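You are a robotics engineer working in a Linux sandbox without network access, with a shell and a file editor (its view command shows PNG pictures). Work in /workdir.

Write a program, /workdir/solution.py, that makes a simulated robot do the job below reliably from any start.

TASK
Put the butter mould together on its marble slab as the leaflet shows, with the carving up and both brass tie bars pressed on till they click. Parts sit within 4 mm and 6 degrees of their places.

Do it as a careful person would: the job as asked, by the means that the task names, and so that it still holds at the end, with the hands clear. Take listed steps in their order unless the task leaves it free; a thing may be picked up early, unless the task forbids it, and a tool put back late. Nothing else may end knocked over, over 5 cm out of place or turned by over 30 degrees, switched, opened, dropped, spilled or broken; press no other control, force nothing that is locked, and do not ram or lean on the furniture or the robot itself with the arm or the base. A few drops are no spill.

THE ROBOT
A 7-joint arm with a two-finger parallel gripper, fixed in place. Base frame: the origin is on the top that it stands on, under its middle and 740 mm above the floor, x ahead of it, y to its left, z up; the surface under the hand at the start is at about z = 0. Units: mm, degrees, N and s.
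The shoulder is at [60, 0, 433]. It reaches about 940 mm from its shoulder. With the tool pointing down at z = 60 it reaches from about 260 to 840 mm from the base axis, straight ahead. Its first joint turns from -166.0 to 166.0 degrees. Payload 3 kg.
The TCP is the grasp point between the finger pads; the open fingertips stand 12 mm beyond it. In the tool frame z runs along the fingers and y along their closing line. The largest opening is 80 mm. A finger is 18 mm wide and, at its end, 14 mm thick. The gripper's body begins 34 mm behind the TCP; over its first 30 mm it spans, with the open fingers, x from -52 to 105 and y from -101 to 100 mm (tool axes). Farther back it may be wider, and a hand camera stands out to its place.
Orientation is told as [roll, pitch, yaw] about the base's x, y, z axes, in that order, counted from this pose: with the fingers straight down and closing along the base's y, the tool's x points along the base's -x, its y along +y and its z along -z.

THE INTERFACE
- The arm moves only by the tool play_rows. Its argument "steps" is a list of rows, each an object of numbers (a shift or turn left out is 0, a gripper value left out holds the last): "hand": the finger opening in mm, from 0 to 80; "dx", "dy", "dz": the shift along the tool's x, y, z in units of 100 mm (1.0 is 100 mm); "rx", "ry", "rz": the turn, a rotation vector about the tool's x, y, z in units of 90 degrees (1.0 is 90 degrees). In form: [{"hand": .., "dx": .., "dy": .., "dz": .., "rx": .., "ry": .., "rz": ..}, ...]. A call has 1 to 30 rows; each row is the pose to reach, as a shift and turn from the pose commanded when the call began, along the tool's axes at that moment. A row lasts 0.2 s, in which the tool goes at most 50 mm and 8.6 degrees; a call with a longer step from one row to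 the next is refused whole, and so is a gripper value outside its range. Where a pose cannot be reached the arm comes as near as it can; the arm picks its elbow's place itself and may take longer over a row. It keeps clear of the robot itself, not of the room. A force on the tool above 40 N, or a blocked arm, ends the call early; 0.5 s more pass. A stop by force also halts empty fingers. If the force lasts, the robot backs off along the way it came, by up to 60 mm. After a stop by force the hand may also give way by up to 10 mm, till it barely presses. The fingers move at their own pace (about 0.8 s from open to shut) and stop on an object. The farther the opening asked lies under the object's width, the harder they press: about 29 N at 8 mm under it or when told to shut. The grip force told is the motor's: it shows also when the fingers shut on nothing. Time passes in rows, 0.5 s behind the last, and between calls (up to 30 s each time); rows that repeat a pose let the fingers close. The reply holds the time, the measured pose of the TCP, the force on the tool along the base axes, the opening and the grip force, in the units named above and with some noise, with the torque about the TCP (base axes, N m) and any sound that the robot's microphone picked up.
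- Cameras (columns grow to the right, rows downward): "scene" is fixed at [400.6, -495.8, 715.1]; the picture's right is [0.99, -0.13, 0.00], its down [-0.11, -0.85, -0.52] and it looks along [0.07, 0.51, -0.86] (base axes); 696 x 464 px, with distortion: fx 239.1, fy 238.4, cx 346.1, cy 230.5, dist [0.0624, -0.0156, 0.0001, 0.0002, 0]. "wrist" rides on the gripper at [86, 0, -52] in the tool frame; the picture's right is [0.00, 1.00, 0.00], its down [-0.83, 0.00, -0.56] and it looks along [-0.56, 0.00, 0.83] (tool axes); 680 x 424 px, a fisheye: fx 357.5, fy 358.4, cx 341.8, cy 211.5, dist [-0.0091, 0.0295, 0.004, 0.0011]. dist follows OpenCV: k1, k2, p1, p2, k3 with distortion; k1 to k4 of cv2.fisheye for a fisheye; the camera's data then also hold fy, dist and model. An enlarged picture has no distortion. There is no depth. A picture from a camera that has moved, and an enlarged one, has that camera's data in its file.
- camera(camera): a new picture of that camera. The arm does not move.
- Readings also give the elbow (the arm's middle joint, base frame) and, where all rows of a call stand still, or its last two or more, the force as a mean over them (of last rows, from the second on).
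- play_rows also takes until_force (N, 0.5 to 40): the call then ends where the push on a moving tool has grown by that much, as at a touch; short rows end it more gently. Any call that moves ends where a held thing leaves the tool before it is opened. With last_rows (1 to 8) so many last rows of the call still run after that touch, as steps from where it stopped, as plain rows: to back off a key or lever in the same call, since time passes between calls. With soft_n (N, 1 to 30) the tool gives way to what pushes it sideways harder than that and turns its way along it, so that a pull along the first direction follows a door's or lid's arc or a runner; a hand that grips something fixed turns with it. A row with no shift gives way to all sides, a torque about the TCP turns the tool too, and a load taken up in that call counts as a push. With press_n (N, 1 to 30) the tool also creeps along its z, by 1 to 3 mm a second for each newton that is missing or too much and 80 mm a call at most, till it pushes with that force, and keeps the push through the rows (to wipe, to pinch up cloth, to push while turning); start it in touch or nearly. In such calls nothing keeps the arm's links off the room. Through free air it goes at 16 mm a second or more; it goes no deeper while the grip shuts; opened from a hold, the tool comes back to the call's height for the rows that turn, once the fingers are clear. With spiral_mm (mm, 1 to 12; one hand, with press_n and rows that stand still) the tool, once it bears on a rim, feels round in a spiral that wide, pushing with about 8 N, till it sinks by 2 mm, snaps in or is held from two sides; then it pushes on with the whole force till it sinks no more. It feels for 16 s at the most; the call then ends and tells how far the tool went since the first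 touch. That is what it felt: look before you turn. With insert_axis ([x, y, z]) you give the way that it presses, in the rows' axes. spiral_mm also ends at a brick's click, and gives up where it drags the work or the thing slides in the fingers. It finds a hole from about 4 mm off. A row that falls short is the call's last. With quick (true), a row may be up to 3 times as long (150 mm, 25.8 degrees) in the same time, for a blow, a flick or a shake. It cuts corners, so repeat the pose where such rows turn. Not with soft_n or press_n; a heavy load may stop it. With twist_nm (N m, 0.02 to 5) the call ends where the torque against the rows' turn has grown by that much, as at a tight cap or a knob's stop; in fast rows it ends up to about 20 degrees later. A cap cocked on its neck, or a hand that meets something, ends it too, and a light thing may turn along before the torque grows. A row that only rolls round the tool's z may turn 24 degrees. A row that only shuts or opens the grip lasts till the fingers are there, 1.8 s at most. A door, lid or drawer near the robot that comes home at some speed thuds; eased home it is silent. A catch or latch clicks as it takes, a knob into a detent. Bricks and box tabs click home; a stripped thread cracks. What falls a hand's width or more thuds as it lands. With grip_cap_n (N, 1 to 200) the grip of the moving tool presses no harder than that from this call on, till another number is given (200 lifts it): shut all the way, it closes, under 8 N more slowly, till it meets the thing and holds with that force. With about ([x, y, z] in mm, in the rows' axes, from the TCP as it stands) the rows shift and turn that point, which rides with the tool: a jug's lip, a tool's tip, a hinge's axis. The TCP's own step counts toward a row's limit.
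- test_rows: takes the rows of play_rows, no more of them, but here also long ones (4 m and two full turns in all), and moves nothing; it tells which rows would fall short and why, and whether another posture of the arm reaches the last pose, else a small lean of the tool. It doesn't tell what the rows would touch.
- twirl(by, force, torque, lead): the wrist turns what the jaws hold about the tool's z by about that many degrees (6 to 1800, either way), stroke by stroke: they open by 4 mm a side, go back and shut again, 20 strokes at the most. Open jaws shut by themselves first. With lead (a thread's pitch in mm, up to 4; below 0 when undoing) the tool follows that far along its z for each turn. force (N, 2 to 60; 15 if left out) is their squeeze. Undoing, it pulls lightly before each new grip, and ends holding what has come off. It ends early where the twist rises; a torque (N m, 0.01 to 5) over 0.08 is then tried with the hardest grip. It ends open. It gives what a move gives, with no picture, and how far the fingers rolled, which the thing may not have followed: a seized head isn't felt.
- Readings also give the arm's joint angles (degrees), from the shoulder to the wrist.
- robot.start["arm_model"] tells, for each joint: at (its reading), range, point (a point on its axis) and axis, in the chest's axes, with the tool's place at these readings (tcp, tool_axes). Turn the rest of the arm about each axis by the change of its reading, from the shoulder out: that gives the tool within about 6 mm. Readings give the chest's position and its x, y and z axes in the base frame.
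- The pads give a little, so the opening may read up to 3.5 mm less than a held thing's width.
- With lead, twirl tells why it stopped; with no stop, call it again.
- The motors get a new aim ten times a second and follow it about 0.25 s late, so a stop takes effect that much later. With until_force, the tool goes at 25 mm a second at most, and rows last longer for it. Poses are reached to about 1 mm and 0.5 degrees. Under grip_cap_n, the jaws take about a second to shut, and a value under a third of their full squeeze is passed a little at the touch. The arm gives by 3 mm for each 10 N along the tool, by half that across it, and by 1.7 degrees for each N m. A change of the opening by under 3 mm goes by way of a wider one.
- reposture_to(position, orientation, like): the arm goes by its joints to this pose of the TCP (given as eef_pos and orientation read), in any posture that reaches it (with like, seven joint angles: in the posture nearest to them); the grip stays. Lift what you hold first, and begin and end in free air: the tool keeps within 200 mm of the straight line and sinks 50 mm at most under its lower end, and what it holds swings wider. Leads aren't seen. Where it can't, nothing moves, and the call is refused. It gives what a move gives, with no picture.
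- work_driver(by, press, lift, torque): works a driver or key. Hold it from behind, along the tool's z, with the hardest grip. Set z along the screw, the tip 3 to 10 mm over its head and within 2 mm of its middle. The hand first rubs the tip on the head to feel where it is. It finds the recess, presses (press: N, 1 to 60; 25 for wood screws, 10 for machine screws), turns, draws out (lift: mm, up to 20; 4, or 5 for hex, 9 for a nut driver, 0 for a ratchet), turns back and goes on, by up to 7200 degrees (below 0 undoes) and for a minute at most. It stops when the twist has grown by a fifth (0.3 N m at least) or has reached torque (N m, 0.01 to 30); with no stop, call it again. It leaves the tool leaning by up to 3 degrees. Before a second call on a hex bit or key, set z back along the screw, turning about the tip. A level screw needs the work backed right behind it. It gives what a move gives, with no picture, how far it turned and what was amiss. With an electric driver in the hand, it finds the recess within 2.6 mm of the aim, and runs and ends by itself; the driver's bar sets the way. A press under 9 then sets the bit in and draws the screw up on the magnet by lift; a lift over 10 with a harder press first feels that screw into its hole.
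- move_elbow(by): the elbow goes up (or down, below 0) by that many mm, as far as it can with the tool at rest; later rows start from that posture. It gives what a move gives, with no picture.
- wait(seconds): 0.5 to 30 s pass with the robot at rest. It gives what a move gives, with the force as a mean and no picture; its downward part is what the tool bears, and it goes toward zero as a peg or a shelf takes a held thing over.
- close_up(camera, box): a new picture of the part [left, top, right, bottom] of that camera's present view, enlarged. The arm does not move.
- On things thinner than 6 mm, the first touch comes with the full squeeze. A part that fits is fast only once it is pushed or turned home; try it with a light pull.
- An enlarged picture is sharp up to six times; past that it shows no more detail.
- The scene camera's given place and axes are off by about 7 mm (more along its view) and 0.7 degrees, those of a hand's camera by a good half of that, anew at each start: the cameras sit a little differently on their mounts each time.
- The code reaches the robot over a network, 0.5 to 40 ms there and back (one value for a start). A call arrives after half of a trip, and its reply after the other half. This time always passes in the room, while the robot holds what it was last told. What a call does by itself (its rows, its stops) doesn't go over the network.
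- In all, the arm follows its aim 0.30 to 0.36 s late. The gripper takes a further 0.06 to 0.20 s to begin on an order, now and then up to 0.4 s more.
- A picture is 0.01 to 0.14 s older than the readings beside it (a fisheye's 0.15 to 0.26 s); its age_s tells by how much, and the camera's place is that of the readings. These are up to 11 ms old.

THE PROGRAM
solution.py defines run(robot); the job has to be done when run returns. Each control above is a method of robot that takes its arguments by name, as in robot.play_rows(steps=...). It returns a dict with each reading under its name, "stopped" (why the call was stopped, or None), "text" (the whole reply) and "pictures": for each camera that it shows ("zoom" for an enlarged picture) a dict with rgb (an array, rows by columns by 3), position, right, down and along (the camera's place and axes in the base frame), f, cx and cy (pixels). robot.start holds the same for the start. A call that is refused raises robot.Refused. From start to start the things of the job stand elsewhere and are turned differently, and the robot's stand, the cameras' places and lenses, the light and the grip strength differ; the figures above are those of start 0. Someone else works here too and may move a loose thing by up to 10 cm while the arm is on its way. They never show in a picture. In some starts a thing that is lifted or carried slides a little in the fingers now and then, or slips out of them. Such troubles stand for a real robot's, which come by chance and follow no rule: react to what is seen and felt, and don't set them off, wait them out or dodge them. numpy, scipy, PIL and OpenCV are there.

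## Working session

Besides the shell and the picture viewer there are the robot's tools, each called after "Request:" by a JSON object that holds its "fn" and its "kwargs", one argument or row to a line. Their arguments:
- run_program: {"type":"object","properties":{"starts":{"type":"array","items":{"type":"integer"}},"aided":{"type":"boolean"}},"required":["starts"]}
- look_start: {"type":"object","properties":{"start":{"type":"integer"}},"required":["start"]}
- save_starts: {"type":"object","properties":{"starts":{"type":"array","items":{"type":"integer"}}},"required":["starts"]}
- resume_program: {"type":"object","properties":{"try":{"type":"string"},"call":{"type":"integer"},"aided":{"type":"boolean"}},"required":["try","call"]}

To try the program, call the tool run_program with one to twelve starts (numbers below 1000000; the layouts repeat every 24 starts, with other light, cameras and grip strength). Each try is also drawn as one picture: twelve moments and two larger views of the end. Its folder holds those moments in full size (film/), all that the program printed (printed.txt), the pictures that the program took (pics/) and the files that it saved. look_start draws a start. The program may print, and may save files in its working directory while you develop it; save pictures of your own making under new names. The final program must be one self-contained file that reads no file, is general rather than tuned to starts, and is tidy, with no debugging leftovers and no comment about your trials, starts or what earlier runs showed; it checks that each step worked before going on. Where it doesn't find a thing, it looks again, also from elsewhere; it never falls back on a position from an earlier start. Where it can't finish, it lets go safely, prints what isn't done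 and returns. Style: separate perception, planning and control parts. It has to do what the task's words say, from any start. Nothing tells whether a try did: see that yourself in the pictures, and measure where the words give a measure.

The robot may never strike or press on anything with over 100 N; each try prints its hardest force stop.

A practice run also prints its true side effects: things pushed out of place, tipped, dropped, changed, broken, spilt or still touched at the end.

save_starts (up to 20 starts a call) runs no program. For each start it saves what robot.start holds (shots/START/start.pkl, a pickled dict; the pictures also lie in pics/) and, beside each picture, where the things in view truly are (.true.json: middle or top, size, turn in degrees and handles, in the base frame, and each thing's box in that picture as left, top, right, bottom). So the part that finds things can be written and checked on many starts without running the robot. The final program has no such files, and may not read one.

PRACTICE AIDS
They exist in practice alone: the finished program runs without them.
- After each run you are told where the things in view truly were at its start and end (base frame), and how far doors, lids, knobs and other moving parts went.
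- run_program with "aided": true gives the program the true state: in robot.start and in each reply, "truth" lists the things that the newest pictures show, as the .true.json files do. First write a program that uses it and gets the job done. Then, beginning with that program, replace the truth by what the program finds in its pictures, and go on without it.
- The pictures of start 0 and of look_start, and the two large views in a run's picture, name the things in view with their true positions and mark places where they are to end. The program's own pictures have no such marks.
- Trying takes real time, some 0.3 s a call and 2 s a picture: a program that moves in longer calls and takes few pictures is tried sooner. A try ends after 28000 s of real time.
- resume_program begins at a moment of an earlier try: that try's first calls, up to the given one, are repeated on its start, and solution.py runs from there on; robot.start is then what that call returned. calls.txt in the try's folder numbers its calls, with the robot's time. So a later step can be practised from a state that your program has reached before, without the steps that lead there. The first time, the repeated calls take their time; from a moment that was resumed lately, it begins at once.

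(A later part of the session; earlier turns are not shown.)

```bash
cd /workdir; mkdir -p v; cat > summ.py <<'E'
import json,pickle,sys,numpy as np
for s in list(range(26))+[48,49]:
    d=pickle.load(open(f'shots/{s}/start.pkl','rb'))
    th={}
    for c in('scene','wrist'):
        for t in json.load(open(f'shots/{s}/pics/000_{c}.true.json'))['things']:
            th[(t['name'],tuple(t['centre']))]=t
    p=d['pictures']['scene']
    print('==',s,d['eef_pos'],d['orientation'],'cam',p['position'],p['along'],p['f'],p['rgb'].shape, 'wr',d['pictures']['wrist']['f'],d['pictures']['wrist']['rgb'].shape,d['pictures']['wrist']['model'])
    for k in sorted(th):
        t=th[k]; print('   ',t['name'],t['centre'],t['size'],t['yaw'],t['tilt'],t['foot_top_z'],[a for a in t if a not in('name','centre','size','yaw','tilt','foot_top_z','box')] or '')
E
sleep 20; python3 summ.py
```

```text
== 0 [361.9, 387.3, 293.4] [0.0, 0.0, 0.0] cam [ 400.6 -495.8  715.1] [ 0.0684  0.5109 -0.8569] 239.1 (464, 696, 3) wr 357.5 (424, 680, 3) fisheye
    board stand [526.0, 301.0, 9.0] [190.0, 90.0, 18.0] -132.0 0 [0.0, 18.0] 
    brass tie bar [108.0, -327.0, 8.0] [16.0, 96.0, 16.0] 56.0 0 [0.0, 16.0] 
    brass tie bar [180.0, -217.0, 8.0] [16.0, 96.0, 16.0] -162.0 0 [0.0, 16.0] 
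    butter press [386.0, -247.0, 37.0] [107.0, 57.0, 74.0] 66.0 0 [0.0, 74.0] 
    carved plate [229.0, -33.0, 8.0] [108.0, 58.0, 16.0] -141.0 0 [0.0, 16.0] 
    dark end board [478.0, 247.0, 32.0] [10.0, 68.0, 52.0] -132.0 0 [6.0, 58.0] 
    dark end board [507.0, 280.0, 32.0] [10.0, 68.0, 52.0] -132.0 0 [6.0, 58.0] 
    grooved side board [539.0, 316.0, 32.0] [170.0, 18.0, 52.0] 138.0 0 [6.0, 58.0] 
    grooved side board [574.0, 355.0, 32.0] [170.0, 18.0, 52.0] 138.0 0 [6.0, 58.0] 
    marble slab [324.0, 112.0, 43.0] [220.0, 140.0, 85.0] 135.0 0 [0.0, 85.0] 
== 1 [316.4, 367.4, 270.1] [0.0, 0.0, 0.0] cam [ 398.7 -642.4  559.8] [-0.1576  0.9269 -0.3407] 320.4 (464, 696, 3) wr 357.5 (424, 680, 3) fisheye
    board stand [265.0, 491.0, 9.0] [190.0, 90.0, 18.0] -87.0 0 [0.0, 18.0] 
    brass tie bar [368.0, -87.0, 8.0] [16.0, 96.0, 16.0] -145.0 0 [0.0, 16.0] 
    brass tie bar [491.0, -26.0, 8.0] [16.0, 96.0, 16.0] -62.0 0 [0.0, 16.0] 
    butter mould leaflet [537.0, 278.0, 133.0] [420.0, 193.0, 265.0] -99.0 0 [0.0, 265.0] 
    butter press [321.0, 38.0, 37.0] [107.0, 57.0, 74.0] -100.0 0 [0.0, 74.0] 
    carved plate [216.0, 39.0, 8.0] [108.0, 58.0, 16.0] -68.0 0 [0.0, 16.0] 
    dark end board [266.0, 463.0, 32.0] [10.0, 68.0, 52.0] -87.0 0 [6.0, 58.0] 
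    dark end board [268.0, 419.0, 32.0] [10.0, 68.0, 52.0] -87.0 0 [6.0, 58.0] 
    grooved side board [223.0, 685.0, 26.0] [170.0, 18.0, 52.0] 0.0 0 [0.0, 52.0] 
    grooved side board [464.0, 646.0, 26.0] [170.0, 18.0, 52.0] 64.0 0 [0.0, 52.0] 
    marble slab [249.0, 252.0, 43.0] [220.0, 140.0, 85.0] -145.0 0 [0.0, 85.0] 
== 2 [465.2, 150.0, 327.5] [0.0, 0.0, 0.0] cam [398.8 647.4 709.9] [-0.0925 -0.2114 -0.973 ] 229.0 (464, 696, 3) wr 357.5 (424, 680, 3) fisheye
    brass tie bar [297.0, 103.0, 8.0] [16.0, 96.0, 16.0] 119.0 0 [0.0, 16.0] 
    brass tie bar [359.0, 339.0, 8.0] [16.0, 96.0, 16.0] -108.0 0 [0.0, 16.0] 
    butter mould leaflet [534.0, 486.0, 133.0] [420.0, 193.0, 265.0] -87.0 0 [0.0, 265.0] 
    butter press [365.0, 210.0, 37.0] [107.0, 57.0, 74.0] 167.0 0 [0.0, 74.0] 
    carved plate [135.0, 333.0, 8.0] [108.0, 58.0, 16.0] -76.0 0 [0.0, 16.0] 
    dark end board [178.0, 715.0, 32.0] [10.0, 68.0, 52.0] -88.0 0 [6.0, 58.0] 
    dark end board [180.0, 671.0, 32.0] [10.0, 68.0, 52.0] -88.0 0 [6.0, 58.0] 
    grooved side board [175.0, 815.0, 32.0] [170.0, 18.0, 52.0] -178.0 0 [6.0, 58.0] 
    grooved side board [177.0, 763.0, 32.0] [170.0, 18.0, 52.0] -178.0 0 [6.0, 58.0] 
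    marble slab [242.0, 528.0, 43.0] [220.0, 140.0, 85.0] -177.0 0 [0.0, 85.0] 
== 3 [457.9, 268.2, 320.7] [0.0, 0.0, 0.0] cam [ 53.2 496.1 556.1] [ 0.392  -0.476  -0.7873] 264.6 (464, 696, 3) wr 357.5 (424, 680, 3) fisheye
    board stand [175.0, 280.0, 9.0] [190.0, 90.0, 18.0] 0.0 0 [0.0, 18.0] 
    brass tie bar [785.0, 317.0, 8.0] [16.0, 96.0, 16.0] 158.0 0 [0.0, 16.0] 
    brass tie bar [866.0, 83.0, 8.0] [16.0, 96.0, 16.0] 60.0 0 [0.0, 16.0] 
    butter mould leaflet [374.0, 535.0, 133.0] [420.0, 193.0, 265.0] 1.0 0 [0.0, 265.0] 
    butter press [639.0, 327.0, 37.0] [107.0, 57.0, 74.0] 15.0 0 [0.0, 74.0] 
    carved plate [596.0, 167.0, 8.0] [108.0, 58.0, 16.0] -11.0 0 [0.0, 16.0] 
    dark end board [203.0, 280.0, 32.0] [10.0, 68.0, 52.0] 0.0 0 [6.0, 58.0] 
    dark end board [247.0, 280.0, 32.0] [10.0, 68.0, 52.0] 0.0 0 [6.0, 58.0] 
    grooved side board [29.0, 329.0, 26.0] [170.0, 18.0, 52.0] -99.0 0 [0.0, 52.0] 
    grooved side board [351.0, 373.0, 26.0] [170.0, 18.0, 52.0] -168.0 0 [0.0, 52.0] 
    marble slab [407.0, 249.0, 43.0] [220.0, 140.0, 85.0] -2.0 0 [0.0, 85.0] 
== 4 [428.4, -227.6, 284.7] [0.0, 0.0, 0.0] cam [  52.9 -495.1  556.2] [ 0.3645  0.5957 -0.7157] 289.2 (464, 696, 3) wr 357.5 (424, 680, 3) fisheye
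    brass tie bar [19.0, -229.0, 8.0] [16.0, 96.0, 16.0] -131.0 0 [0.0, 16.0] 
    brass tie bar [306.0, -394.0, 8.0] [16.0, 96.0, 16.0] -139.0 0 [0.0, 16.0] 
    butter mould leaflet [616.0, -110.0, 133.0] [420.0, 193.0, 265.0] -141.0 0 [0.0, 265.0] 
    butter press [216.0, -226.0, 37.0] [107.0, 57.0, 74.0] 176.0 0 [0.0, 74.0] 
    carved plate [245.0, -92.0, 8.0] [108.0, 58.0, 16.0] -42.0 0 [0.0, 16.0] 
    dark end board [569.0, 154.0, 32.0] [10.0, 68.0, 52.0] -100.0 0 [6.0, 58.0] 
    dark end board [577.0, 198.0, 32.0] [10.0, 68.0, 52.0] -100.0 0 [6.0, 58.0] 
    grooved side board [585.0, 245.0, 32.0] [170.0, 18.0, 52.0] 170.0 0 [6.0, 58.0] 
    grooved side board [594.0, 296.0, 32.0] [170.0, 18.0, 52.0] 170.0 0 [6.0, 58.0] 
    marble slab [347.0, 88.0, 43.0] [220.0, 140.0, 85.0] -67.0 0 [0.0, 85.0] 
== 5 [306.3, 297.4, 269.5] [0.0, 0.0, 0.0] cam [  50.2 -644.1  716.9] [ 0.0274  0.7289 -0.6841] 354.4 (464, 696, 3) wr 357.5 (424, 680, 3) fisheye
    brass tie bar [181.0, -170.0, 8.0] [16.0, 96.0, 16.0] -67.0 0 [0.0, 16.0] 
    brass tie bar [284.0, -264.0, 8.0] [16.0, 96.0, 16.0] 55.0 0 [0.0, 16.0] 
    butter press [346.0, -146.0, 37.0] [107.0, 57.0, 74.0] 13.0 0 [0.0, 74.0] 
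    carved plate [255.0, 16.0, 8.0] [108.0, 58.0, 16.0] -157.0 0 [0.0, 16.0] 
    dark end board [660.0, 126.0, 32.0] [10.0, 68.0, 52.0] -123.0 0 [6.0, 58.0] 
    dark end board [684.0, 163.0, 32.0] [10.0, 68.0, 52.0] -123.0 0 [6.0, 58.0] 
    grooved side board [515.0, 331.0, 26.0] [170.0, 18.0, 52.0] 31.0 0 [0.0, 52.0] 
    grooved side board [725.0, 452.0, 26.0] [170.0, 18.0, 52.0] 113.0 0 [0.0, 52.0] 
    marble slab [417.0, 114.0, 43.0] [220.0, 140.0, 85.0] 152.0 0 [0.0, 85.0] 
== 6 [288.0, -289.7, 326.4] [0.0, 0.0, 0.0] cam [  53.9 -646.3  556.4] [ 0.4773  0.453  -0.753 ] 270.1 (464, 696, 3) wr 357.5 (424, 680, 3) fisheye
    brass tie bar [32.0, -175.0, 8.0] [16.0, 96.0, 16.0] 164.0 0 [0.0, 16.0] 
    brass tie bar [58.0, -345.0, 8.0] [16.0, 96.0, 16.0] -133.0 0 [0.0, 16.0] 
    butter mould leaflet [366.0, -504.0, 133.0] [420.0, 193.0, 265.0] 174.0 0 [0.0, 265.0] 
    butter press [181.0, -265.0, 37.0] [107.0, 57.0, 74.0] 148.0 0 [0.0, 74.0] 
    carved plate [371.0, -286.0, 8.0] [108.0, 58.0, 16.0] -179.0 0 [0.0, 16.0] 
    dark end board [547.0, -254.0, 32.0] [10.0, 68.0, 52.0] 158.0 0 [6.0, 58.0] 
    dark end board [587.0, -270.0, 32.0] [10.0, 68.0, 52.0] 158.0 0 [6.0, 58.0] 
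    grooved side board [790.0, -123.0, 26.0] [170.0, 18.0, 52.0] -17.0 0 [0.0, 52.0] 
    grooved side board [834.0, -289.0, 26.0] [170.0, 18.0, 52.0] 145.0 0 [0.0, 52.0] 
    marble slab [347.0, -46.0, 43.0] [220.0, 140.0, 85.0] -51.0 0 [0.0, 85.0] 
== 7 [476.9, 90.3, 268.2] [0.0, 0.0, 0.0] cam [ 221.4 -495.4  715.5] [ 0.1696  0.5677 -0.8056] 360.3 (464, 696, 3) wr 357.5 (424, 680, 3) fisheye
    board stand [602.0, 287.0, 9.0] [190.0, 90.0, 18.0] -140.0 0 [0.0, 18.0] 
    brass tie bar [97.0, -314.0, 8.0] [16.0, 96.0, 16.0] -123.0 0 [0.0, 16.0] 
    brass tie bar [277.0, -237.0, 8.0] [16.0, 96.0, 16.0] -111.0 0 [0.0, 16.0] 
    butter mould leaflet [652.0, -131.0, 133.0] [420.0, 193.0, 265.0] -130.0 0 [0.0, 265.0] 
    butter press [372.0, -103.0, 37.0] [107.0, 57.0, 74.0] -121.0 0 [0.0, 74.0] 
    carved plate [252.0, 30.0, 8.0] [108.0, 58.0, 16.0] -116.0 0 [0.0, 16.0] 
    dark end board [547.0, 241.0, 32.0] [10.0, 68.0, 52.0] -140.0 0 [6.0, 58.0] 
    dark end board [581.0, 269.0, 32.0] [10.0, 68.0, 52.0] -140.0 0 [6.0, 58.0] 
    grooved side board [617.0, 300.0, 32.0] [170.0, 18.0, 52.0] 130.0 0 [6.0, 58.0] 
    grooved side board [839.0, 259.0, 26.0] [170.0, 18.0, 52.0] 153.0 0 [0.0, 52.0] 
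    marble slab [410.0, 144.0, 43.0] [220.0, 140.0, 85.0] -36.0 0 [0.0, 85.0] 
== 8 [-95.6, 537.8, 287.3] [0.0, 0.0, 0.0] cam [ 51.9 502.4 714.4] [ 0.2276  0.2932 -0.9286] 229.0 (464, 696, 3) wr 357.5 (424, 680, 3) fisheye
    brass tie bar [204.0, 264.0, 8.0] [16.0, 96.0, 16.0] 104.0 0 [0.0, 16.0] 
    brass tie bar [461.0, 166.0, 8.0] [16.0, 96.0, 16.0] 98.0 0 [0.0, 16.0] 
    butter press [349.0, 70.0, 37.0] [107.0, 57.0, 74.0] -122.0 0 [0.0, 74.0] 
    carved plate [379.0, 367.0, 8.0] [108.0, 58.0, 16.0] -95.0 0 [0.0, 16.0] 
    dark end board [260.0, 708.0, 32.0] [10.0, 68.0, 52.0] -77.0 0 [6.0, 58.0] 
    dark end board [270.0, 665.0, 32.0] [10.0, 68.0, 52.0] -77.0 0 [6.0, 58.0] 
    grooved side board [237.0, 805.0, 32.0] [170.0, 18.0, 52.0] -167.0 0 [6.0, 58.0] 
    grooved side board [374.0, 596.0, 26.0] [170.0, 18.0, 52.0] -105.0 0 [0.0, 52.0] 
    marble slab [230.0, 491.0, 43.0] [220.0, 140.0, 85.0] -89.0 0 [0.0, 85.0] 
== 9 [448.5, 154.0, 324.0] [0.0, 0.0, 0.0] cam [  54.3 -646.7  716.5] [ 0.528   0.4058 -0.746 ] 292.9 (464, 696, 3) wr 357.5 (424, 680, 3) fisheye
    board stand [660.0, 209.0, 9.0] [190.0, 90.0, 18.0] -114.0 0 [0.0, 18.0] 
    brass tie bar [89.0, -252.0, 8.0] [16.0, 96.0, 16.0] 39.0 0 [0.0, 16.0] 
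    brass tie bar [231.0, -188.0, 8.0] [16.0, 96.0, 16.0] 143.0 0 [0.0, 16.0] 
    butter mould leaflet [614.0, -113.0, 133.0] [420.0, 193.0, 265.0] -136.0 0 [0.0, 265.0] 
    butter press [313.0, -278.0, 37.0] [107.0, 57.0, 74.0] -154.0 0 [0.0, 74.0] 
    carved plate [334.0, -92.0, 8.0] [108.0, 58.0, 16.0] -175.0 0 [0.0, 16.0] 
    dark end board [630.0, 144.0, 32.0] [10.0, 68.0, 52.0] -114.0 0 [6.0, 58.0] 
    dark end board [649.0, 184.0, 32.0] [10.0, 68.0, 52.0] -114.0 0 [6.0, 58.0] 
    grooved side board [551.0, 287.0, 26.0] [170.0, 18.0, 52.0] -153.0 0 [0.0, 52.0] 
    grooved side board [775.0, 316.0, 26.0] [170.0, 18.0, 52.0] -56.0 0 [0.0, 52.0] 
    marble slab [407.0, 115.0, 43.0] [220.0, 140.0, 85.0] -136.0 0 [0.0, 85.0] 
== 10 [245.6, 383.9, 300.3] [0.0, 0.0, 0.0] cam [400.5 647.2 554.9] [ 0.0568 -0.344  -0.9373] 237.1 (464, 696, 3) wr 357.5 (424, 680, 3) fisheye
    board stand [260.0, 530.0, 9.0] [190.0, 90.0, 18.0] -85.0 0 [0.0, 18.0] 
    brass tie bar [269.0, -121.0, 8.0] [16.0, 96.0, 16.0] -46.0 0 [0.0, 16.0] 
    brass tie bar [324.0, 15.0, 8.0] [16.0, 96.0, 16.0] 75.0 0 [0.0, 16.0] 
    butter mould leaflet [556.0, 192.0, 133.0] [420.0, 193.0, 265.0] -88.0 0 [0.0, 265.0] 
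    butter press [362.0, 158.0, 37.0] [107.0, 57.0, 74.0] -86.0 0 [0.0, 74.0] 
    carved plate [195.0, 87.0, 8.0] [108.0, 58.0, 16.0] -72.0 0 [0.0, 16.0] 
    dark end board [263.0, 502.0, 32.0] [10.0, 68.0, 52.0] -85.0 0 [6.0, 58.0] 
    dark end board [267.0, 458.0, 32.0] [10.0, 68.0, 52.0] -85.0 0 [6.0, 58.0] 
    grooved side board [221.0, 702.0, 26.0] [170.0, 18.0, 52.0] 157.0 0 [0.0, 52.0] 
    grooved side board [373.0, 370.0, 26.0] [170.0, 18.0, 52.0] -90.0 0 [0.0, 52.0] 
    marble slab [224.0, 322.0, 43.0] [220.0, 140.0, 85.0] -170.0 0 [0.0, 85.0] 
== 11 [202.5, 500.4, 303.1] [0.0, 0.0, 0.0] cam [397.9 646.  555.2] [-0.2534 -0.4796 -0.8401] 265.4 (464, 696, 3) wr 357.5 (424, 680, 3) fisheye
    brass tie bar [284.0, 125.0, 8.0] [16.0, 96.0, 16.0] -65.0 0 [0.0, 16.0] 
    brass tie bar [338.0, -141.0, 8.0] [16.0, 96.0, 16.0] 6.0 0 [0.0, 16.0] 
    butter press [358.0, 16.0, 37.0] [107.0, 57.0, 74.0] -144.0 0 [0.0, 74.0] 
    carved plate [200.0, 9.0, 8.0] [108.0, 58.0, 16.0] 135.0 0 [0.0, 16.0] 
    dark end board [707.0, 319.0, 32.0] [10.0, 68.0, 52.0] -133.0 0 [6.0, 58.0] 
    dark end board [737.0, 351.0, 32.0] [10.0, 68.0, 52.0] -133.0 0 [6.0, 58.0] 
    grooved side board [519.0, 492.0, 26.0] [170.0, 18.0, 52.0] 59.0 0 [0.0, 52.0] 
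    grooved side board [806.0, 423.0, 32.0] [170.0, 18.0, 52.0] 137.0 0 [6.0, 58.0] 
    marble slab [490.0, 190.0, 43.0] [220.0, 140.0, 85.0] -126.0 0 [0.0, 85.0] 
== 12 [495.7, -70.3, 342.3] [0.0, 0.0, 0.0] cam [402.9 644.2 557.1] [ 0.3543 -0.7124 -0.6058] 309.2 (464, 696, 3) wr 357.5 (424, 680, 3) fisheye
    brass tie bar [179.0, -201.0, 8.0] [16.0, 96.0, 16.0] -131.0 0 [0.0, 16.0] 
    brass tie bar [308.0, -265.0, 8.0] [16.0, 96.0, 16.0] 47.0 0 [0.0, 16.0] 
    butter mould leaflet [687.0, -105.0, 133.0] [420.0, 193.0, 265.0] -124.0 0 [0.0, 265.0] 
    butter press [335.0, -149.0, 37.0] [107.0, 57.0, 74.0] -134.0 0 [0.0, 74.0] 
    carved plate [247.0, -73.0, 8.0] [108.0, 58.0, 16.0] -116.0 0 [0.0, 16.0] 
    dark end board [570.0, 152.0, 32.0] [10.0, 68.0, 52.0] -127.0 0 [6.0, 58.0] 
    dark end board [596.0, 188.0, 32.0] [10.0, 68.0, 52.0] -127.0 0 [6.0, 58.0] 
    grooved side board [625.0, 226.0, 32.0] [170.0, 18.0, 52.0] 143.0 0 [6.0, 58.0] 
    grooved side board [815.0, 296.0, 26.0] [170.0, 18.0, 52.0] 126.0 0 [0.0, 52.0] 
    marble slab [349.0, 98.0, 43.0] [220.0, 140.0, 85.0] 152.0 0 [0.0, 85.0] 
== 13 [268.4, 374.7, 291.5] [0.0, 0.0, 0.0] cam [399.8 497.3 554.3] [-0.0288 -0.3327 -0.9426] 293.0 (464, 696, 3) wr 357.5 (424, 680, 3) fisheye
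    brass tie bar [251.0, -137.0, 8.0] [16.0, 96.0, 16.0] -34.0 0 [0.0, 16.0] 
    brass tie bar [352.0, -144.0, 8.0] [16.0, 96.0, 16.0] -22.0 0 [0.0, 16.0] 
    butter press [420.0, -38.0, 37.0] [107.0, 57.0, 74.0] 47.0 0 [0.0, 74.0] 
    carved plate [358.0, 100.0, 8.0] [108.0, 58.0, 16.0] -115.0 0 [0.0, 16.0] 
    dark end board [627.0, 308.0, 32.0] [10.0, 68.0, 52.0] -139.0 0 [6.0, 58.0] 
    dark end board [660.0, 337.0, 32.0] [10.0, 68.0, 52.0] -139.0 0 [6.0, 58.0] 
    grooved side board [696.0, 368.0, 32.0] [170.0, 18.0, 52.0] 131.0 0 [6.0, 58.0] 
    grooved side board [736.0, 402.0, 32.0] [170.0, 18.0, 52.0] 131.0 0 [6.0, 58.0] 
    marble slab [493.0, 222.0, 43.0] [220.0, 140.0, 85.0] 131.0 0 [0.0, 85.0] 
== 14 [380.7, -351.1, 286.3] [0.0, 0.0, 0.0] cam [ 402.  -644.2  716.7] [ 0.2453  0.7168 -0.6527] 255.3 (464, 696, 3) wr 357.5 (424, 680, 3) fisheye
    board stand [684.0, -205.0, 9.0] [190.0, 90.0, 18.0] -173.0 0 [0.0, 18.0] 
    brass tie bar [31.0, -247.0, 8.0] [16.0, 96.0, 16.0] -7.0 0 [0.0, 16.0] 
    brass tie bar [275.0, -285.0, 8.0] [16.0, 96.0, 16.0] 80.0 0 [0.0, 16.0] 
    butter mould leaflet [387.0, -443.0, 133.0] [420.0, 193.0, 265.0] 175.0 0 [0.0, 265.0] 
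    butter press [146.0, -241.0, 37.0] [107.0, 57.0, 74.0] -139.0 0 [0.0, 74.0] 
    carved plate [196.0, -47.0, 8.0] [108.0, 58.0, 16.0] 179.0 0 [0.0, 16.0] 
    dark end board [612.0, -215.0, 32.0] [10.0, 68.0, 52.0] -173.0 0 [6.0, 58.0] 
    dark end board [656.0, -209.0, 32.0] [10.0, 68.0, 52.0] -173.0 0 [6.0, 58.0] 
    grooved side board [755.0, -196.0, 32.0] [170.0, 18.0, 52.0] 97.0 0 [6.0, 58.0] 
    grooved side board [851.0, -155.0, 26.0] [170.0, 18.0, 52.0] 93.0 0 [0.0, 52.0] 
    marble slab [416.0, -126.0, 43.0] [220.0, 140.0, 85.0] -76.0 0 [0.0, 85.0] 
== 15 [500.8, 250.4, 257.6] [0.0, 0.0, 0.0] cam [ 401.1 -495.2  716. ] [ 0.1396  0.5963 -0.7906] 333.7 (464, 696, 3) wr 357.5 (424, 680, 3) fisheye
    board stand [822.0, 314.0, 9.0] [190.0, 90.0, 18.0] -132.0 0 [0.0, 18.0] 
    brass tie bar [282.0, -45.0, 8.0] [16.0, 96.0, 16.0] -100.0 0 [0.0, 16.0] 
    brass tie bar [431.0, 20.0, 8.0] [16.0, 96.0, 16.0] 131.0 0 [0.0, 16.0] 
    butter mould leaflet [804.0, 10.0, 133.0] [420.0, 193.0, 265.0] -140.0 0 [0.0, 265.0] 
    butter press [528.0, -118.0, 37.0] [107.0, 57.0, 74.0] 130.0 0 [0.0, 74.0] 
    carved plate [363.0, 175.0, 8.0] [108.0, 58.0, 16.0] -129.0 0 [0.0, 16.0] 
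    dark end board [774.0, 261.0, 32.0] [10.0, 68.0, 52.0] -132.0 0 [6.0, 58.0] 
    dark end board [803.0, 294.0, 32.0] [10.0, 68.0, 52.0] -132.0 0 [6.0, 58.0] 
    grooved side board [471.0, 387.0, 26.0] [170.0, 18.0, 52.0] 1.0 0 [0.0, 52.0] 
    grooved side board [684.0, 462.0, 26.0] [170.0, 18.0, 52.0] 89.0 0 [0.0, 52.0] 
    marble slab [576.0, 201.0, 43.0] [220.0, 140.0, 85.0] -134.0 0 [0.0, 85.0] 
== 16 [465.3, 187.7, 341.2] [0.0, 0.0, 0.0] cam [223.2 495.3 556.1] [ 0.3954 -0.5728 -0.7181] 317.0 (464, 696, 3) wr 357.5 (424, 680, 3) fisheye
    board stand [661.0, 369.0, 9.0] [190.0, 90.0, 18.0] -139.0 0 [0.0, 18.0] 
    brass tie bar [195.0, -51.0, 8.0] [16.0, 96.0, 16.0] 112.0 0 [0.0, 16.0] 
    brass tie bar [273.0, 85.0, 8.0] [16.0, 96.0, 16.0] 142.0 0 [0.0, 16.0] 
    butter mould leaflet [704.0, 29.0, 133.0] [420.0, 193.0, 265.0] -142.0 0 [0.0, 265.0] 
    butter press [332.0, -149.0, 37.0] [107.0, 57.0, 74.0] -30.0 0 [0.0, 74.0] 
    carved plate [385.0, 27.0, 8.0] [108.0, 58.0, 16.0] -162.0 0 [0.0, 16.0] 
    dark end board [607.0, 322.0, 32.0] [10.0, 68.0, 52.0] -139.0 0 [6.0, 58.0] 
    dark end board [640.0, 351.0, 32.0] [10.0, 68.0, 52.0] -139.0 0 [6.0, 58.0] 
    grooved side board [676.0, 382.0, 32.0] [170.0, 18.0, 52.0] 131.0 0 [6.0, 58.0] 
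    grooved side board [715.0, 417.0, 32.0] [170.0, 18.0, 52.0] 131.0 0 [6.0, 58.0] 
    marble slab [412.0, 293.0, 43.0] [220.0, 140.0, 85.0] -41.0 0 [0.0, 85.0] 
== 17 [177.2, 451.3, 278.9] [0.0, 0.0, 0.0] cam [397.7 498.2 554.9] [-0.2715 -0.2143 -0.9383] 305.5 (464, 696, 3) wr 357.5 (424, 680, 3) fisheye
    board stand [310.0, 613.0, 9.0] [190.0, 90.0, 18.0] -94.0 0 [0.0, 18.0] 
    brass tie bar [264.0, -94.0, 8.0] [16.0, 96.0, 16.0] 87.0 0 [0.0, 16.0] 
    brass tie bar [328.0, 168.0, 8.0] [16.0, 96.0, 16.0] -174.0 0 [0.0, 16.0] 
    butter mould leaflet [516.0, 447.0, 133.0] [420.0, 193.0, 265.0] -87.0 0 [0.0, 265.0] 
    butter press [480.0, 90.0, 37.0] [107.0, 57.0, 74.0] -59.0 0 [0.0, 74.0] 
    carved plate [249.0, 164.0, 8.0] [108.0, 58.0, 16.0] -102.0 0 [0.0, 16.0] 
    dark end board [305.0, 541.0, 32.0] [10.0, 68.0, 52.0] -94.0 0 [6.0, 58.0] 
    dark end board [308.0, 585.0, 32.0] [10.0, 68.0, 52.0] -94.0 0 [6.0, 58.0] 
    grooved side board [123.0, 740.0, 26.0] [170.0, 18.0, 52.0] 168.0 0 [0.0, 52.0] 
    grooved side board [154.0, 522.0, 26.0] [170.0, 18.0, 52.0] -100.0 0 [0.0, 52.0] 
    marble slab [314.0, 356.0, 43.0] [220.0, 140.0, 85.0] 88.0 0 [0.0, 85.0] 
== 18 [510.1, 41.1, 295.5] [0.0, 0.0, 0.0] cam [ 223.6 -646.7  715.5] [ 0.4403  0.3993 -0.8042] 282.5 (464, 696, 3) wr 357.5 (424, 680, 3) fisheye
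    brass tie bar [9.0, -276.0, 8.0] [16.0, 96.0, 16.0] 100.0 0 [0.0, 16.0] 
    brass tie bar [180.0, -368.0, 8.0] [16.0, 96.0, 16.0] 175.0 0 [0.0, 16.0] 
    butter press [267.0, -363.0, 37.0] [107.0, 57.0, 74.0] -82.0 0 [0.0, 74.0] 
    carved plate [197.0, -220.0, 8.0] [108.0, 58.0, 16.0] 176.0 0 [0.0, 16.0] 
    dark end board [690.0, -342.0, 32.0] [10.0, 68.0, 52.0] -172.0 0 [6.0, 58.0] 
    dark end board [734.0, -336.0, 32.0] [10.0, 68.0, 52.0] -172.0 0 [6.0, 58.0] 
    grooved side board [781.0, -329.0, 32.0] [170.0, 18.0, 52.0] 98.0 0 [6.0, 58.0] 
    grooved side board [833.0, -322.0, 32.0] [170.0, 18.0, 52.0] 98.0 0 [6.0, 58.0] 
    marble slab [522.0, -239.0, 43.0] [220.0, 140.0, 85.0] 91.0 0 [0.0, 85.0] 
== 19 [488.6, -49.1, 335.3] [0.0, 0.0, 0.0] cam [ 400.1 -494.8  555.8] [ 0.0127  0.6395 -0.7687] 259.1 (464, 696, 3) wr 357.5 (424, 680, 3) fisheye
    brass tie bar [48.0, -205.0, 8.0] [16.0, 96.0, 16.0] -51.0 0 [0.0, 16.0] 
    brass tie bar [154.0, -364.0, 8.0] [16.0, 96.0, 16.0] 70.0 0 [0.0, 16.0] 
    butter mould leaflet [593.0, -193.0, 133.0] [420.0, 193.0, 265.0] -131.0 0 [0.0, 265.0] 
    butter press [318.0, -144.0, 37.0] [107.0, 57.0, 74.0] -109.0 0 [0.0, 74.0] 
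    carved plate [205.0, -8.0, 8.0] [108.0, 58.0, 16.0] -124.0 0 [0.0, 16.0] 
    dark end board [522.0, 292.0, 32.0] [10.0, 68.0, 52.0] -159.0 0 [6.0, 58.0] 
    dark end board [563.0, 308.0, 32.0] [10.0, 68.0, 52.0] -159.0 0 [6.0, 58.0] 
    grooved side board [287.0, 186.0, 26.0] [170.0, 18.0, 52.0] -121.0 0 [0.0, 52.0] 
    grooved side board [608.0, 326.0, 32.0] [170.0, 18.0, 52.0] 111.0 0 [6.0, 58.0] 
    marble slab [419.0, 53.0, 43.0] [220.0, 140.0, 85.0] -128.0 0 [0.0, 85.0] 
== 20 [485.0, 6.3, 263.8] [0.0, 0.0, 0.0] cam [  52.6 -496.3  555.2] [ 0.3286  0.452  -0.8293] 229.0 (464, 696, 3) wr 357.5 (424, 680, 3) fisheye
    board stand [437.0, 226.0, 9.0] [190.0, 90.0, 18.0] -99.0 0 [0.0, 18.0] 
    brass tie bar [100.0, -218.0, 8.0] [16.0, 96.0, 16.0] -152.0 0 [0.0, 16.0] 
    brass tie bar [241.0, -339.0, 8.0] [16.0, 96.0, 16.0] -113.0 0 [0.0, 16.0] 
    butter mould leaflet [502.0, -219.0, 133.0] [420.0, 193.0, 265.0] -125.0 0 [0.0, 265.0] 
    butter press [83.0, -416.0, 37.0] [107.0, 57.0, 74.0] -108.0 0 [0.0, 74.0] 
    carved plate [206.0, -138.0, 8.0] [108.0, 58.0, 16.0] -97.0 0 [0.0, 16.0] 
    dark end board [425.0, 155.0, 32.0] [10.0, 68.0, 52.0] -99.0 0 [6.0, 58.0] 
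    dark end board [432.0, 198.0, 32.0] [10.0, 68.0, 52.0] -99.0 0 [6.0, 58.0] 
    grooved side board [448.0, 297.0, 32.0] [170.0, 18.0, 52.0] 171.0 0 [6.0, 58.0] 
    grooved side board [740.0, 228.0, 26.0] [170.0, 18.0, 52.0] -6.0 0 [0.0, 52.0] 
    marble slab [310.0, 43.0, 43.0] [220.0, 140.0, 85.0] 135.0 0 [0.0, 85.0] 
== 21 [278.5, 365.0, 343.1] [0.0, 0.0, 0.0] cam [395.1 649.1 555.6] [-0.6034 -0.1135 -0.7893] 229.0 (464, 696, 3) wr 357.5 (424, 680, 3) fisheye
    brass tie bar [182.0, 116.0, 8.0] [16.0, 96.0, 16.0] 117.0 0 [0.0, 16.0] 
    brass tie bar [298.0, -23.0, 8.0] [16.0, 96.0, 16.0] 52.0 0 [0.0, 16.0] 
    butter mould leaflet [509.0, 446.0, 133.0] [420.0, 193.0, 265.0] -94.0 0 [0.0, 265.0] 
    butter press [327.0, 225.0, 37.0] [107.0, 57.0, 74.0] 89.0 0 [0.0, 74.0] 
    carved plate [222.0, 241.0, 8.0] [108.0, 58.0, 16.0] -102.0 0 [0.0, 16.0] 
    dark end board [272.0, 725.0, 32.0] [10.0, 68.0, 52.0] -70.0 0 [6.0, 58.0] 
    dark end board [287.0, 684.0, 32.0] [10.0, 68.0, 52.0] -70.0 0 [6.0, 58.0] 
    grooved side board [238.0, 819.0, 32.0] [170.0, 18.0, 52.0] -160.0 0 [6.0, 58.0] 
    grooved side board [269.0, 601.0, 26.0] [170.0, 18.0, 52.0] 167.0 0 [0.0, 52.0] 
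    marble slab [202.0, 417.0, 43.0] [220.0, 140.0, 85.0] -165.0 0 [0.0, 85.0] 
== 22 [392.2, -285.3, 289.5] [0.0, 0.0, 0.0] cam [403.5 644.  557.8] [ 0.4333 -0.7333 -0.5239] 348.7 (464, 696, 3) wr 357.5 (424, 680, 3) fisheye
    brass tie bar [177.0, -264.0, 8.0] [16.0, 96.0, 16.0] -142.0 0 [0.0, 16.0] 
    brass tie bar [199.0, -181.0, 8.0] [16.0, 96.0, 16.0] 167.0 0 [0.0, 16.0] 
    butter mould leaflet [624.0, -153.0, 133.0] [420.0, 193.0, 265.0] -149.0 0 [0.0, 265.0] 
    butter press [328.0, -118.0, 37.0] [107.0, 57.0, 74.0] -130.0 0 [0.0, 74.0] 
    carved plate [265.0, -26.0, 8.0] [108.0, 58.0, 16.0] -134.0 0 [0.0, 16.0] 
    dark end board [597.0, 183.0, 32.0] [10.0, 68.0, 52.0] -136.0 0 [6.0, 58.0] 
    dark end board [628.0, 214.0, 32.0] [10.0, 68.0, 52.0] -136.0 0 [6.0, 58.0] 
    grooved side board [663.0, 247.0, 32.0] [170.0, 18.0, 52.0] 134.0 0 [6.0, 58.0] 
    grooved side board [814.0, 360.0, 26.0] [170.0, 18.0, 52.0] 73.0 0 [0.0, 52.0] 
    marble slab [461.0, 103.0, 43.0] [220.0, 140.0, 85.0] -134.0 0 [0.0, 85.0] 
== 23 [-68.3, 513.5, 346.7] [0.0, 0.0, 0.0] cam [219.6 647.  714.4] [-0.0384 -0.3628 -0.9311] 304.3 (464, 696, 3) wr 357.5 (424, 680, 3) fisheye
    brass tie bar [271.0, 25.0, 8.0] [16.0, 96.0, 16.0] 87.0 0 [0.0, 16.0] 
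    brass tie bar [357.0, 96.0, 8.0] [16.0, 96.0, 16.0] -2.0 0 [0.0, 16.0] 
    butter press [317.0, 261.0, 37.0] [107.0, 57.0, 74.0] -94.0 0 [0.0, 74.0] 
    carved plate [126.0, 278.0, 8.0] [108.0, 58.0, 16.0] -80.0 0 [0.0, 16.0] 
    dark end board [220.0, 672.0, 32.0] [10.0, 68.0, 52.0] -103.0 0 [6.0, 58.0] 
    dark end board [230.0, 715.0, 32.0] [10.0, 68.0, 52.0] -103.0 0 [6.0, 58.0] 
    grooved side board [241.0, 762.0, 32.0] [170.0, 18.0, 52.0] 167.0 0 [6.0, 58.0] 
    grooved side board [361.0, 606.0, 26.0] [170.0, 18.0, 52.0] 91.0 0 [0.0, 52.0] 
    marble slab [240.0, 477.0, 43.0] [220.0, 140.0, 85.0] -97.0 0 [0.0, 85.0] 
== 24 [494.3, 55.3, 319.4] [0.0, 0.0, 0.0] cam [  49.8 -494.   556.5] [-0.0292  0.7364 -0.6759] 273.7 (464, 696, 3) wr 357.5 (424, 680, 3) fisheye
    board stand [526.0, 301.0, 9.0] [190.0, 90.0, 18.0] -132.0 0 [0.0, 18.0] 
    brass tie bar [108.0, -327.0, 8.0] [16.0, 96.0, 16.0] 56.0 0 [0.0, 16.0] 
    brass tie bar [180.0, -217.0, 8.0] [16.0, 96.0, 16.0] -162.0 0 [0.0, 16.0] 
    butter mould leaflet [627.0, -67.0, 133.0] [420.0, 193.0, 265.0] -127.0 0 [0.0, 265.0] 
    butter press [386.0, -247.0, 37.0] [107.0, 57.0, 74.0] 66.0 0 [0.0, 74.0] 
    carved plate [229.0, -33.0, 8.0] [108.0, 58.0, 16.0] -141.0 0 [0.0, 16.0] 
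    dark end board [478.0, 247.0, 32.0] [10.0, 68.0, 52.0] -132.0 0 [6.0, 58.0] 
    dark end board [507.0, 280.0, 32.0] [10.0, 68.0, 52.0] -132.0 0 [6.0, 58.0] 
    grooved side board [539.0, 316.0, 32.0] [170.0, 18.0, 52.0] 138.0 0 [6.0, 58.0] 
    grooved side board [574.0, 355.0, 32.0] [170.0, 18.0, 52.0] 138.0 0 [6.0, 58.0] 
    marble slab [324.0, 112.0, 43.0] [220.0, 140.0, 85.0] 135.0 0 [0.0, 85.0] 
== 25 [223.6, 370.4, 317.8] [0.0, 0.0, 0.0] cam [ 397.8 -493.8  557.6] [-0.2793  0.7517 -0.5975] 255.9 (464, 696, 3) wr 357.5 (424, 680, 3) fisheye
    board stand [265.0, 491.0, 9.0] [190.0, 90.0, 18.0] -87.0 0 [0.0, 18.0] 
    brass tie bar [368.0, -87.0, 8.0] [16.0, 96.0, 16.0] -145.0 0 [0.0, 16.0] 
    brass tie bar [491.0, -26.0, 8.0] [16.0, 96.0, 16.0] -62.0 0 [0.0, 16.0] 
    butter mould leaflet [537.0, 278.0, 133.0] [420.0, 193.0, 265.0] -99.0 0 [0.0, 265.0] 
    butter press [321.0, 38.0, 37.0] [107.0, 57.0, 74.0] -100.0 0 [0.0, 74.0] 
    carved plate [216.0, 39.0, 8.0] [108.0, 58.0, 16.0] -68.0 0 [0.0, 16.0] 
    dark end board [266.0, 463.0, 32.0] [10.0, 68.0, 52.0] -87.0 0 [6.0, 58.0] 
    dark end board [268.0, 419.0, 32.0] [10.0, 68.0, 52.0] -87.0 0 [6.0, 58.0] 
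    grooved side board [223.0, 685.0, 26.0] [170.0, 18.0, 52.0] 0.0 0 [0.0, 52.0] 
    grooved side board [465.0, 646.0, 26.0] [170.0, 18.0, 52.0] 64.0 0 [0.0, 52.0] 
    marble slab [250.0, 252.0, 43.0] [220.0, 140.0, 85.0] -145.0 0 [0.0, 85.0] 
== 48 [463.8, 142.3, 294.3] [0.0, 0.0, 0.0] cam [  54.  -496.9  715.6] [ 0.4927  0.3835 -0.7811] 283.4 (464, 696, 3) wr 357.5 (424, 680, 3) fisheye
    board stand [526.0, 301.0, 9.0] [190.0, 90.0, 18.0] -132.0 0 [0.0, 18.0] 
    brass tie bar [108.0, -327.0, 8.0] [16.0, 96.0, 16.0] 56.0 0 [0.0, 16.0] 
    brass tie bar [180.0, -217.0, 8.0] [16.0, 96.0, 16.0] -162.0 0 [0.0, 16.0] 
    butter mould leaflet [627.0, -67.0, 133.0] [420.0, 193.0, 265.0] -127.0 0 [0.0, 265.0] 
    butter press [386.0, -247.0, 37.0] [107.0, 57.0, 74.0] 66.0 0 [0.0, 74.0] 
    carved plate [229.0, -33.0, 8.0] [108.0, 58.0, 16.0] -141.0 0 [0.0, 16.0] 
    dark end board [478.0, 247.0, 32.0] [10.0, 68.0, 52.0] -132.0 0 [6.0, 58.0] 
    dark end board [507.0, 280.0, 32.0] [10.0, 68.0, 52.0] -132.0 0 [6.0, 58.0] 
    grooved side board [539.0, 316.0, 32.0] [170.0, 18.0, 52.0] 138.0 0 [6.0, 58.0] 
    grooved side board [574.0, 355.0, 32.0] [170.0, 18.0, 52.0] 138.0 0 [6.0, 58.0] 
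    marble slab [324.0, 112.0, 43.0] [220.0, 140.0, 85.0] 135.0 0 [0.0, 85.0] 
== 49 [240.8, 319.3, 346.1] [0.0, 0.0, 0.0] cam [ 395.5 -644.7  718.2] [-0.5584  0.6452 -0.5215] 293.2 (464, 696, 3) wr 357.5 (424, 680, 3) fisheye
    board stand [265.0, 491.0, 9.0] [190.0, 90.0, 18.0] -87.0 0 [0.0, 18.0] 
    brass tie bar [368.0, -87.0, 8.0] [16.0, 96.0, 16.0] -145.0 0 [0.0, 16.0] 
    brass tie bar [491.0, -26.0, 8.0] [16.0, 96.0, 16.0] -62.0 0 [0.0, 16.0] 
    butter mould leaflet [537.0, 278.0, 133.0] [420.0, 193.0, 265.0] -99.0 0 [0.0, 265.0] 
    butter press [321.0, 38.0, 37.0] [107.0, 57.0, 74.0] -100.0 0 [0.0, 74.0] 
    carved plate [216.0, 39.0, 8.0] [108.0, 58.0, 16.0] -68.0 0 [0.0, 16.0] 
    dark end board [266.0, 463.0, 32.0] [10.0, 68.0, 52.0] -87.0 0 [6.0, 58.0] 
    dark end board [268.0, 419.0, 32.0] [10.0, 68.0, 52.0] -87.0 0 [6.0, 58.0] 
    grooved side board [223.0, 685.0, 26.0] [170.0, 18.0, 52.0] 0.0 0 [0.0, 52.0] 
    grooved side board [465.0, 646.0, 26.0] [170.0, 18.0, 52.0] 64.0 0 [0.0, 52.0] 
    marble slab [250.0, 252.0, 43.0] [220.0, 140.0, 85.0] -145.0 0 [0.0, 85.0] 
```

```bash
cd /workdir; python3 - <<'E'
from PIL import Image
import pickle
for name,idx in (('a',range(0,12)),('b',range(12,24))):
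    im=Image.new('RGB',(696*3,464*4))
    for k,s in enumerate(idx):
        d=pickle.load(open(f'shots/{s}/start.pkl','rb'))
        im.paste(Image.fromarray(d['pictures']['scene']['rgb']),((k%3)*696,(k//3)*464))
    im.save(f'v/scenes_{name}.png')
E
```

```text
(no output)
```

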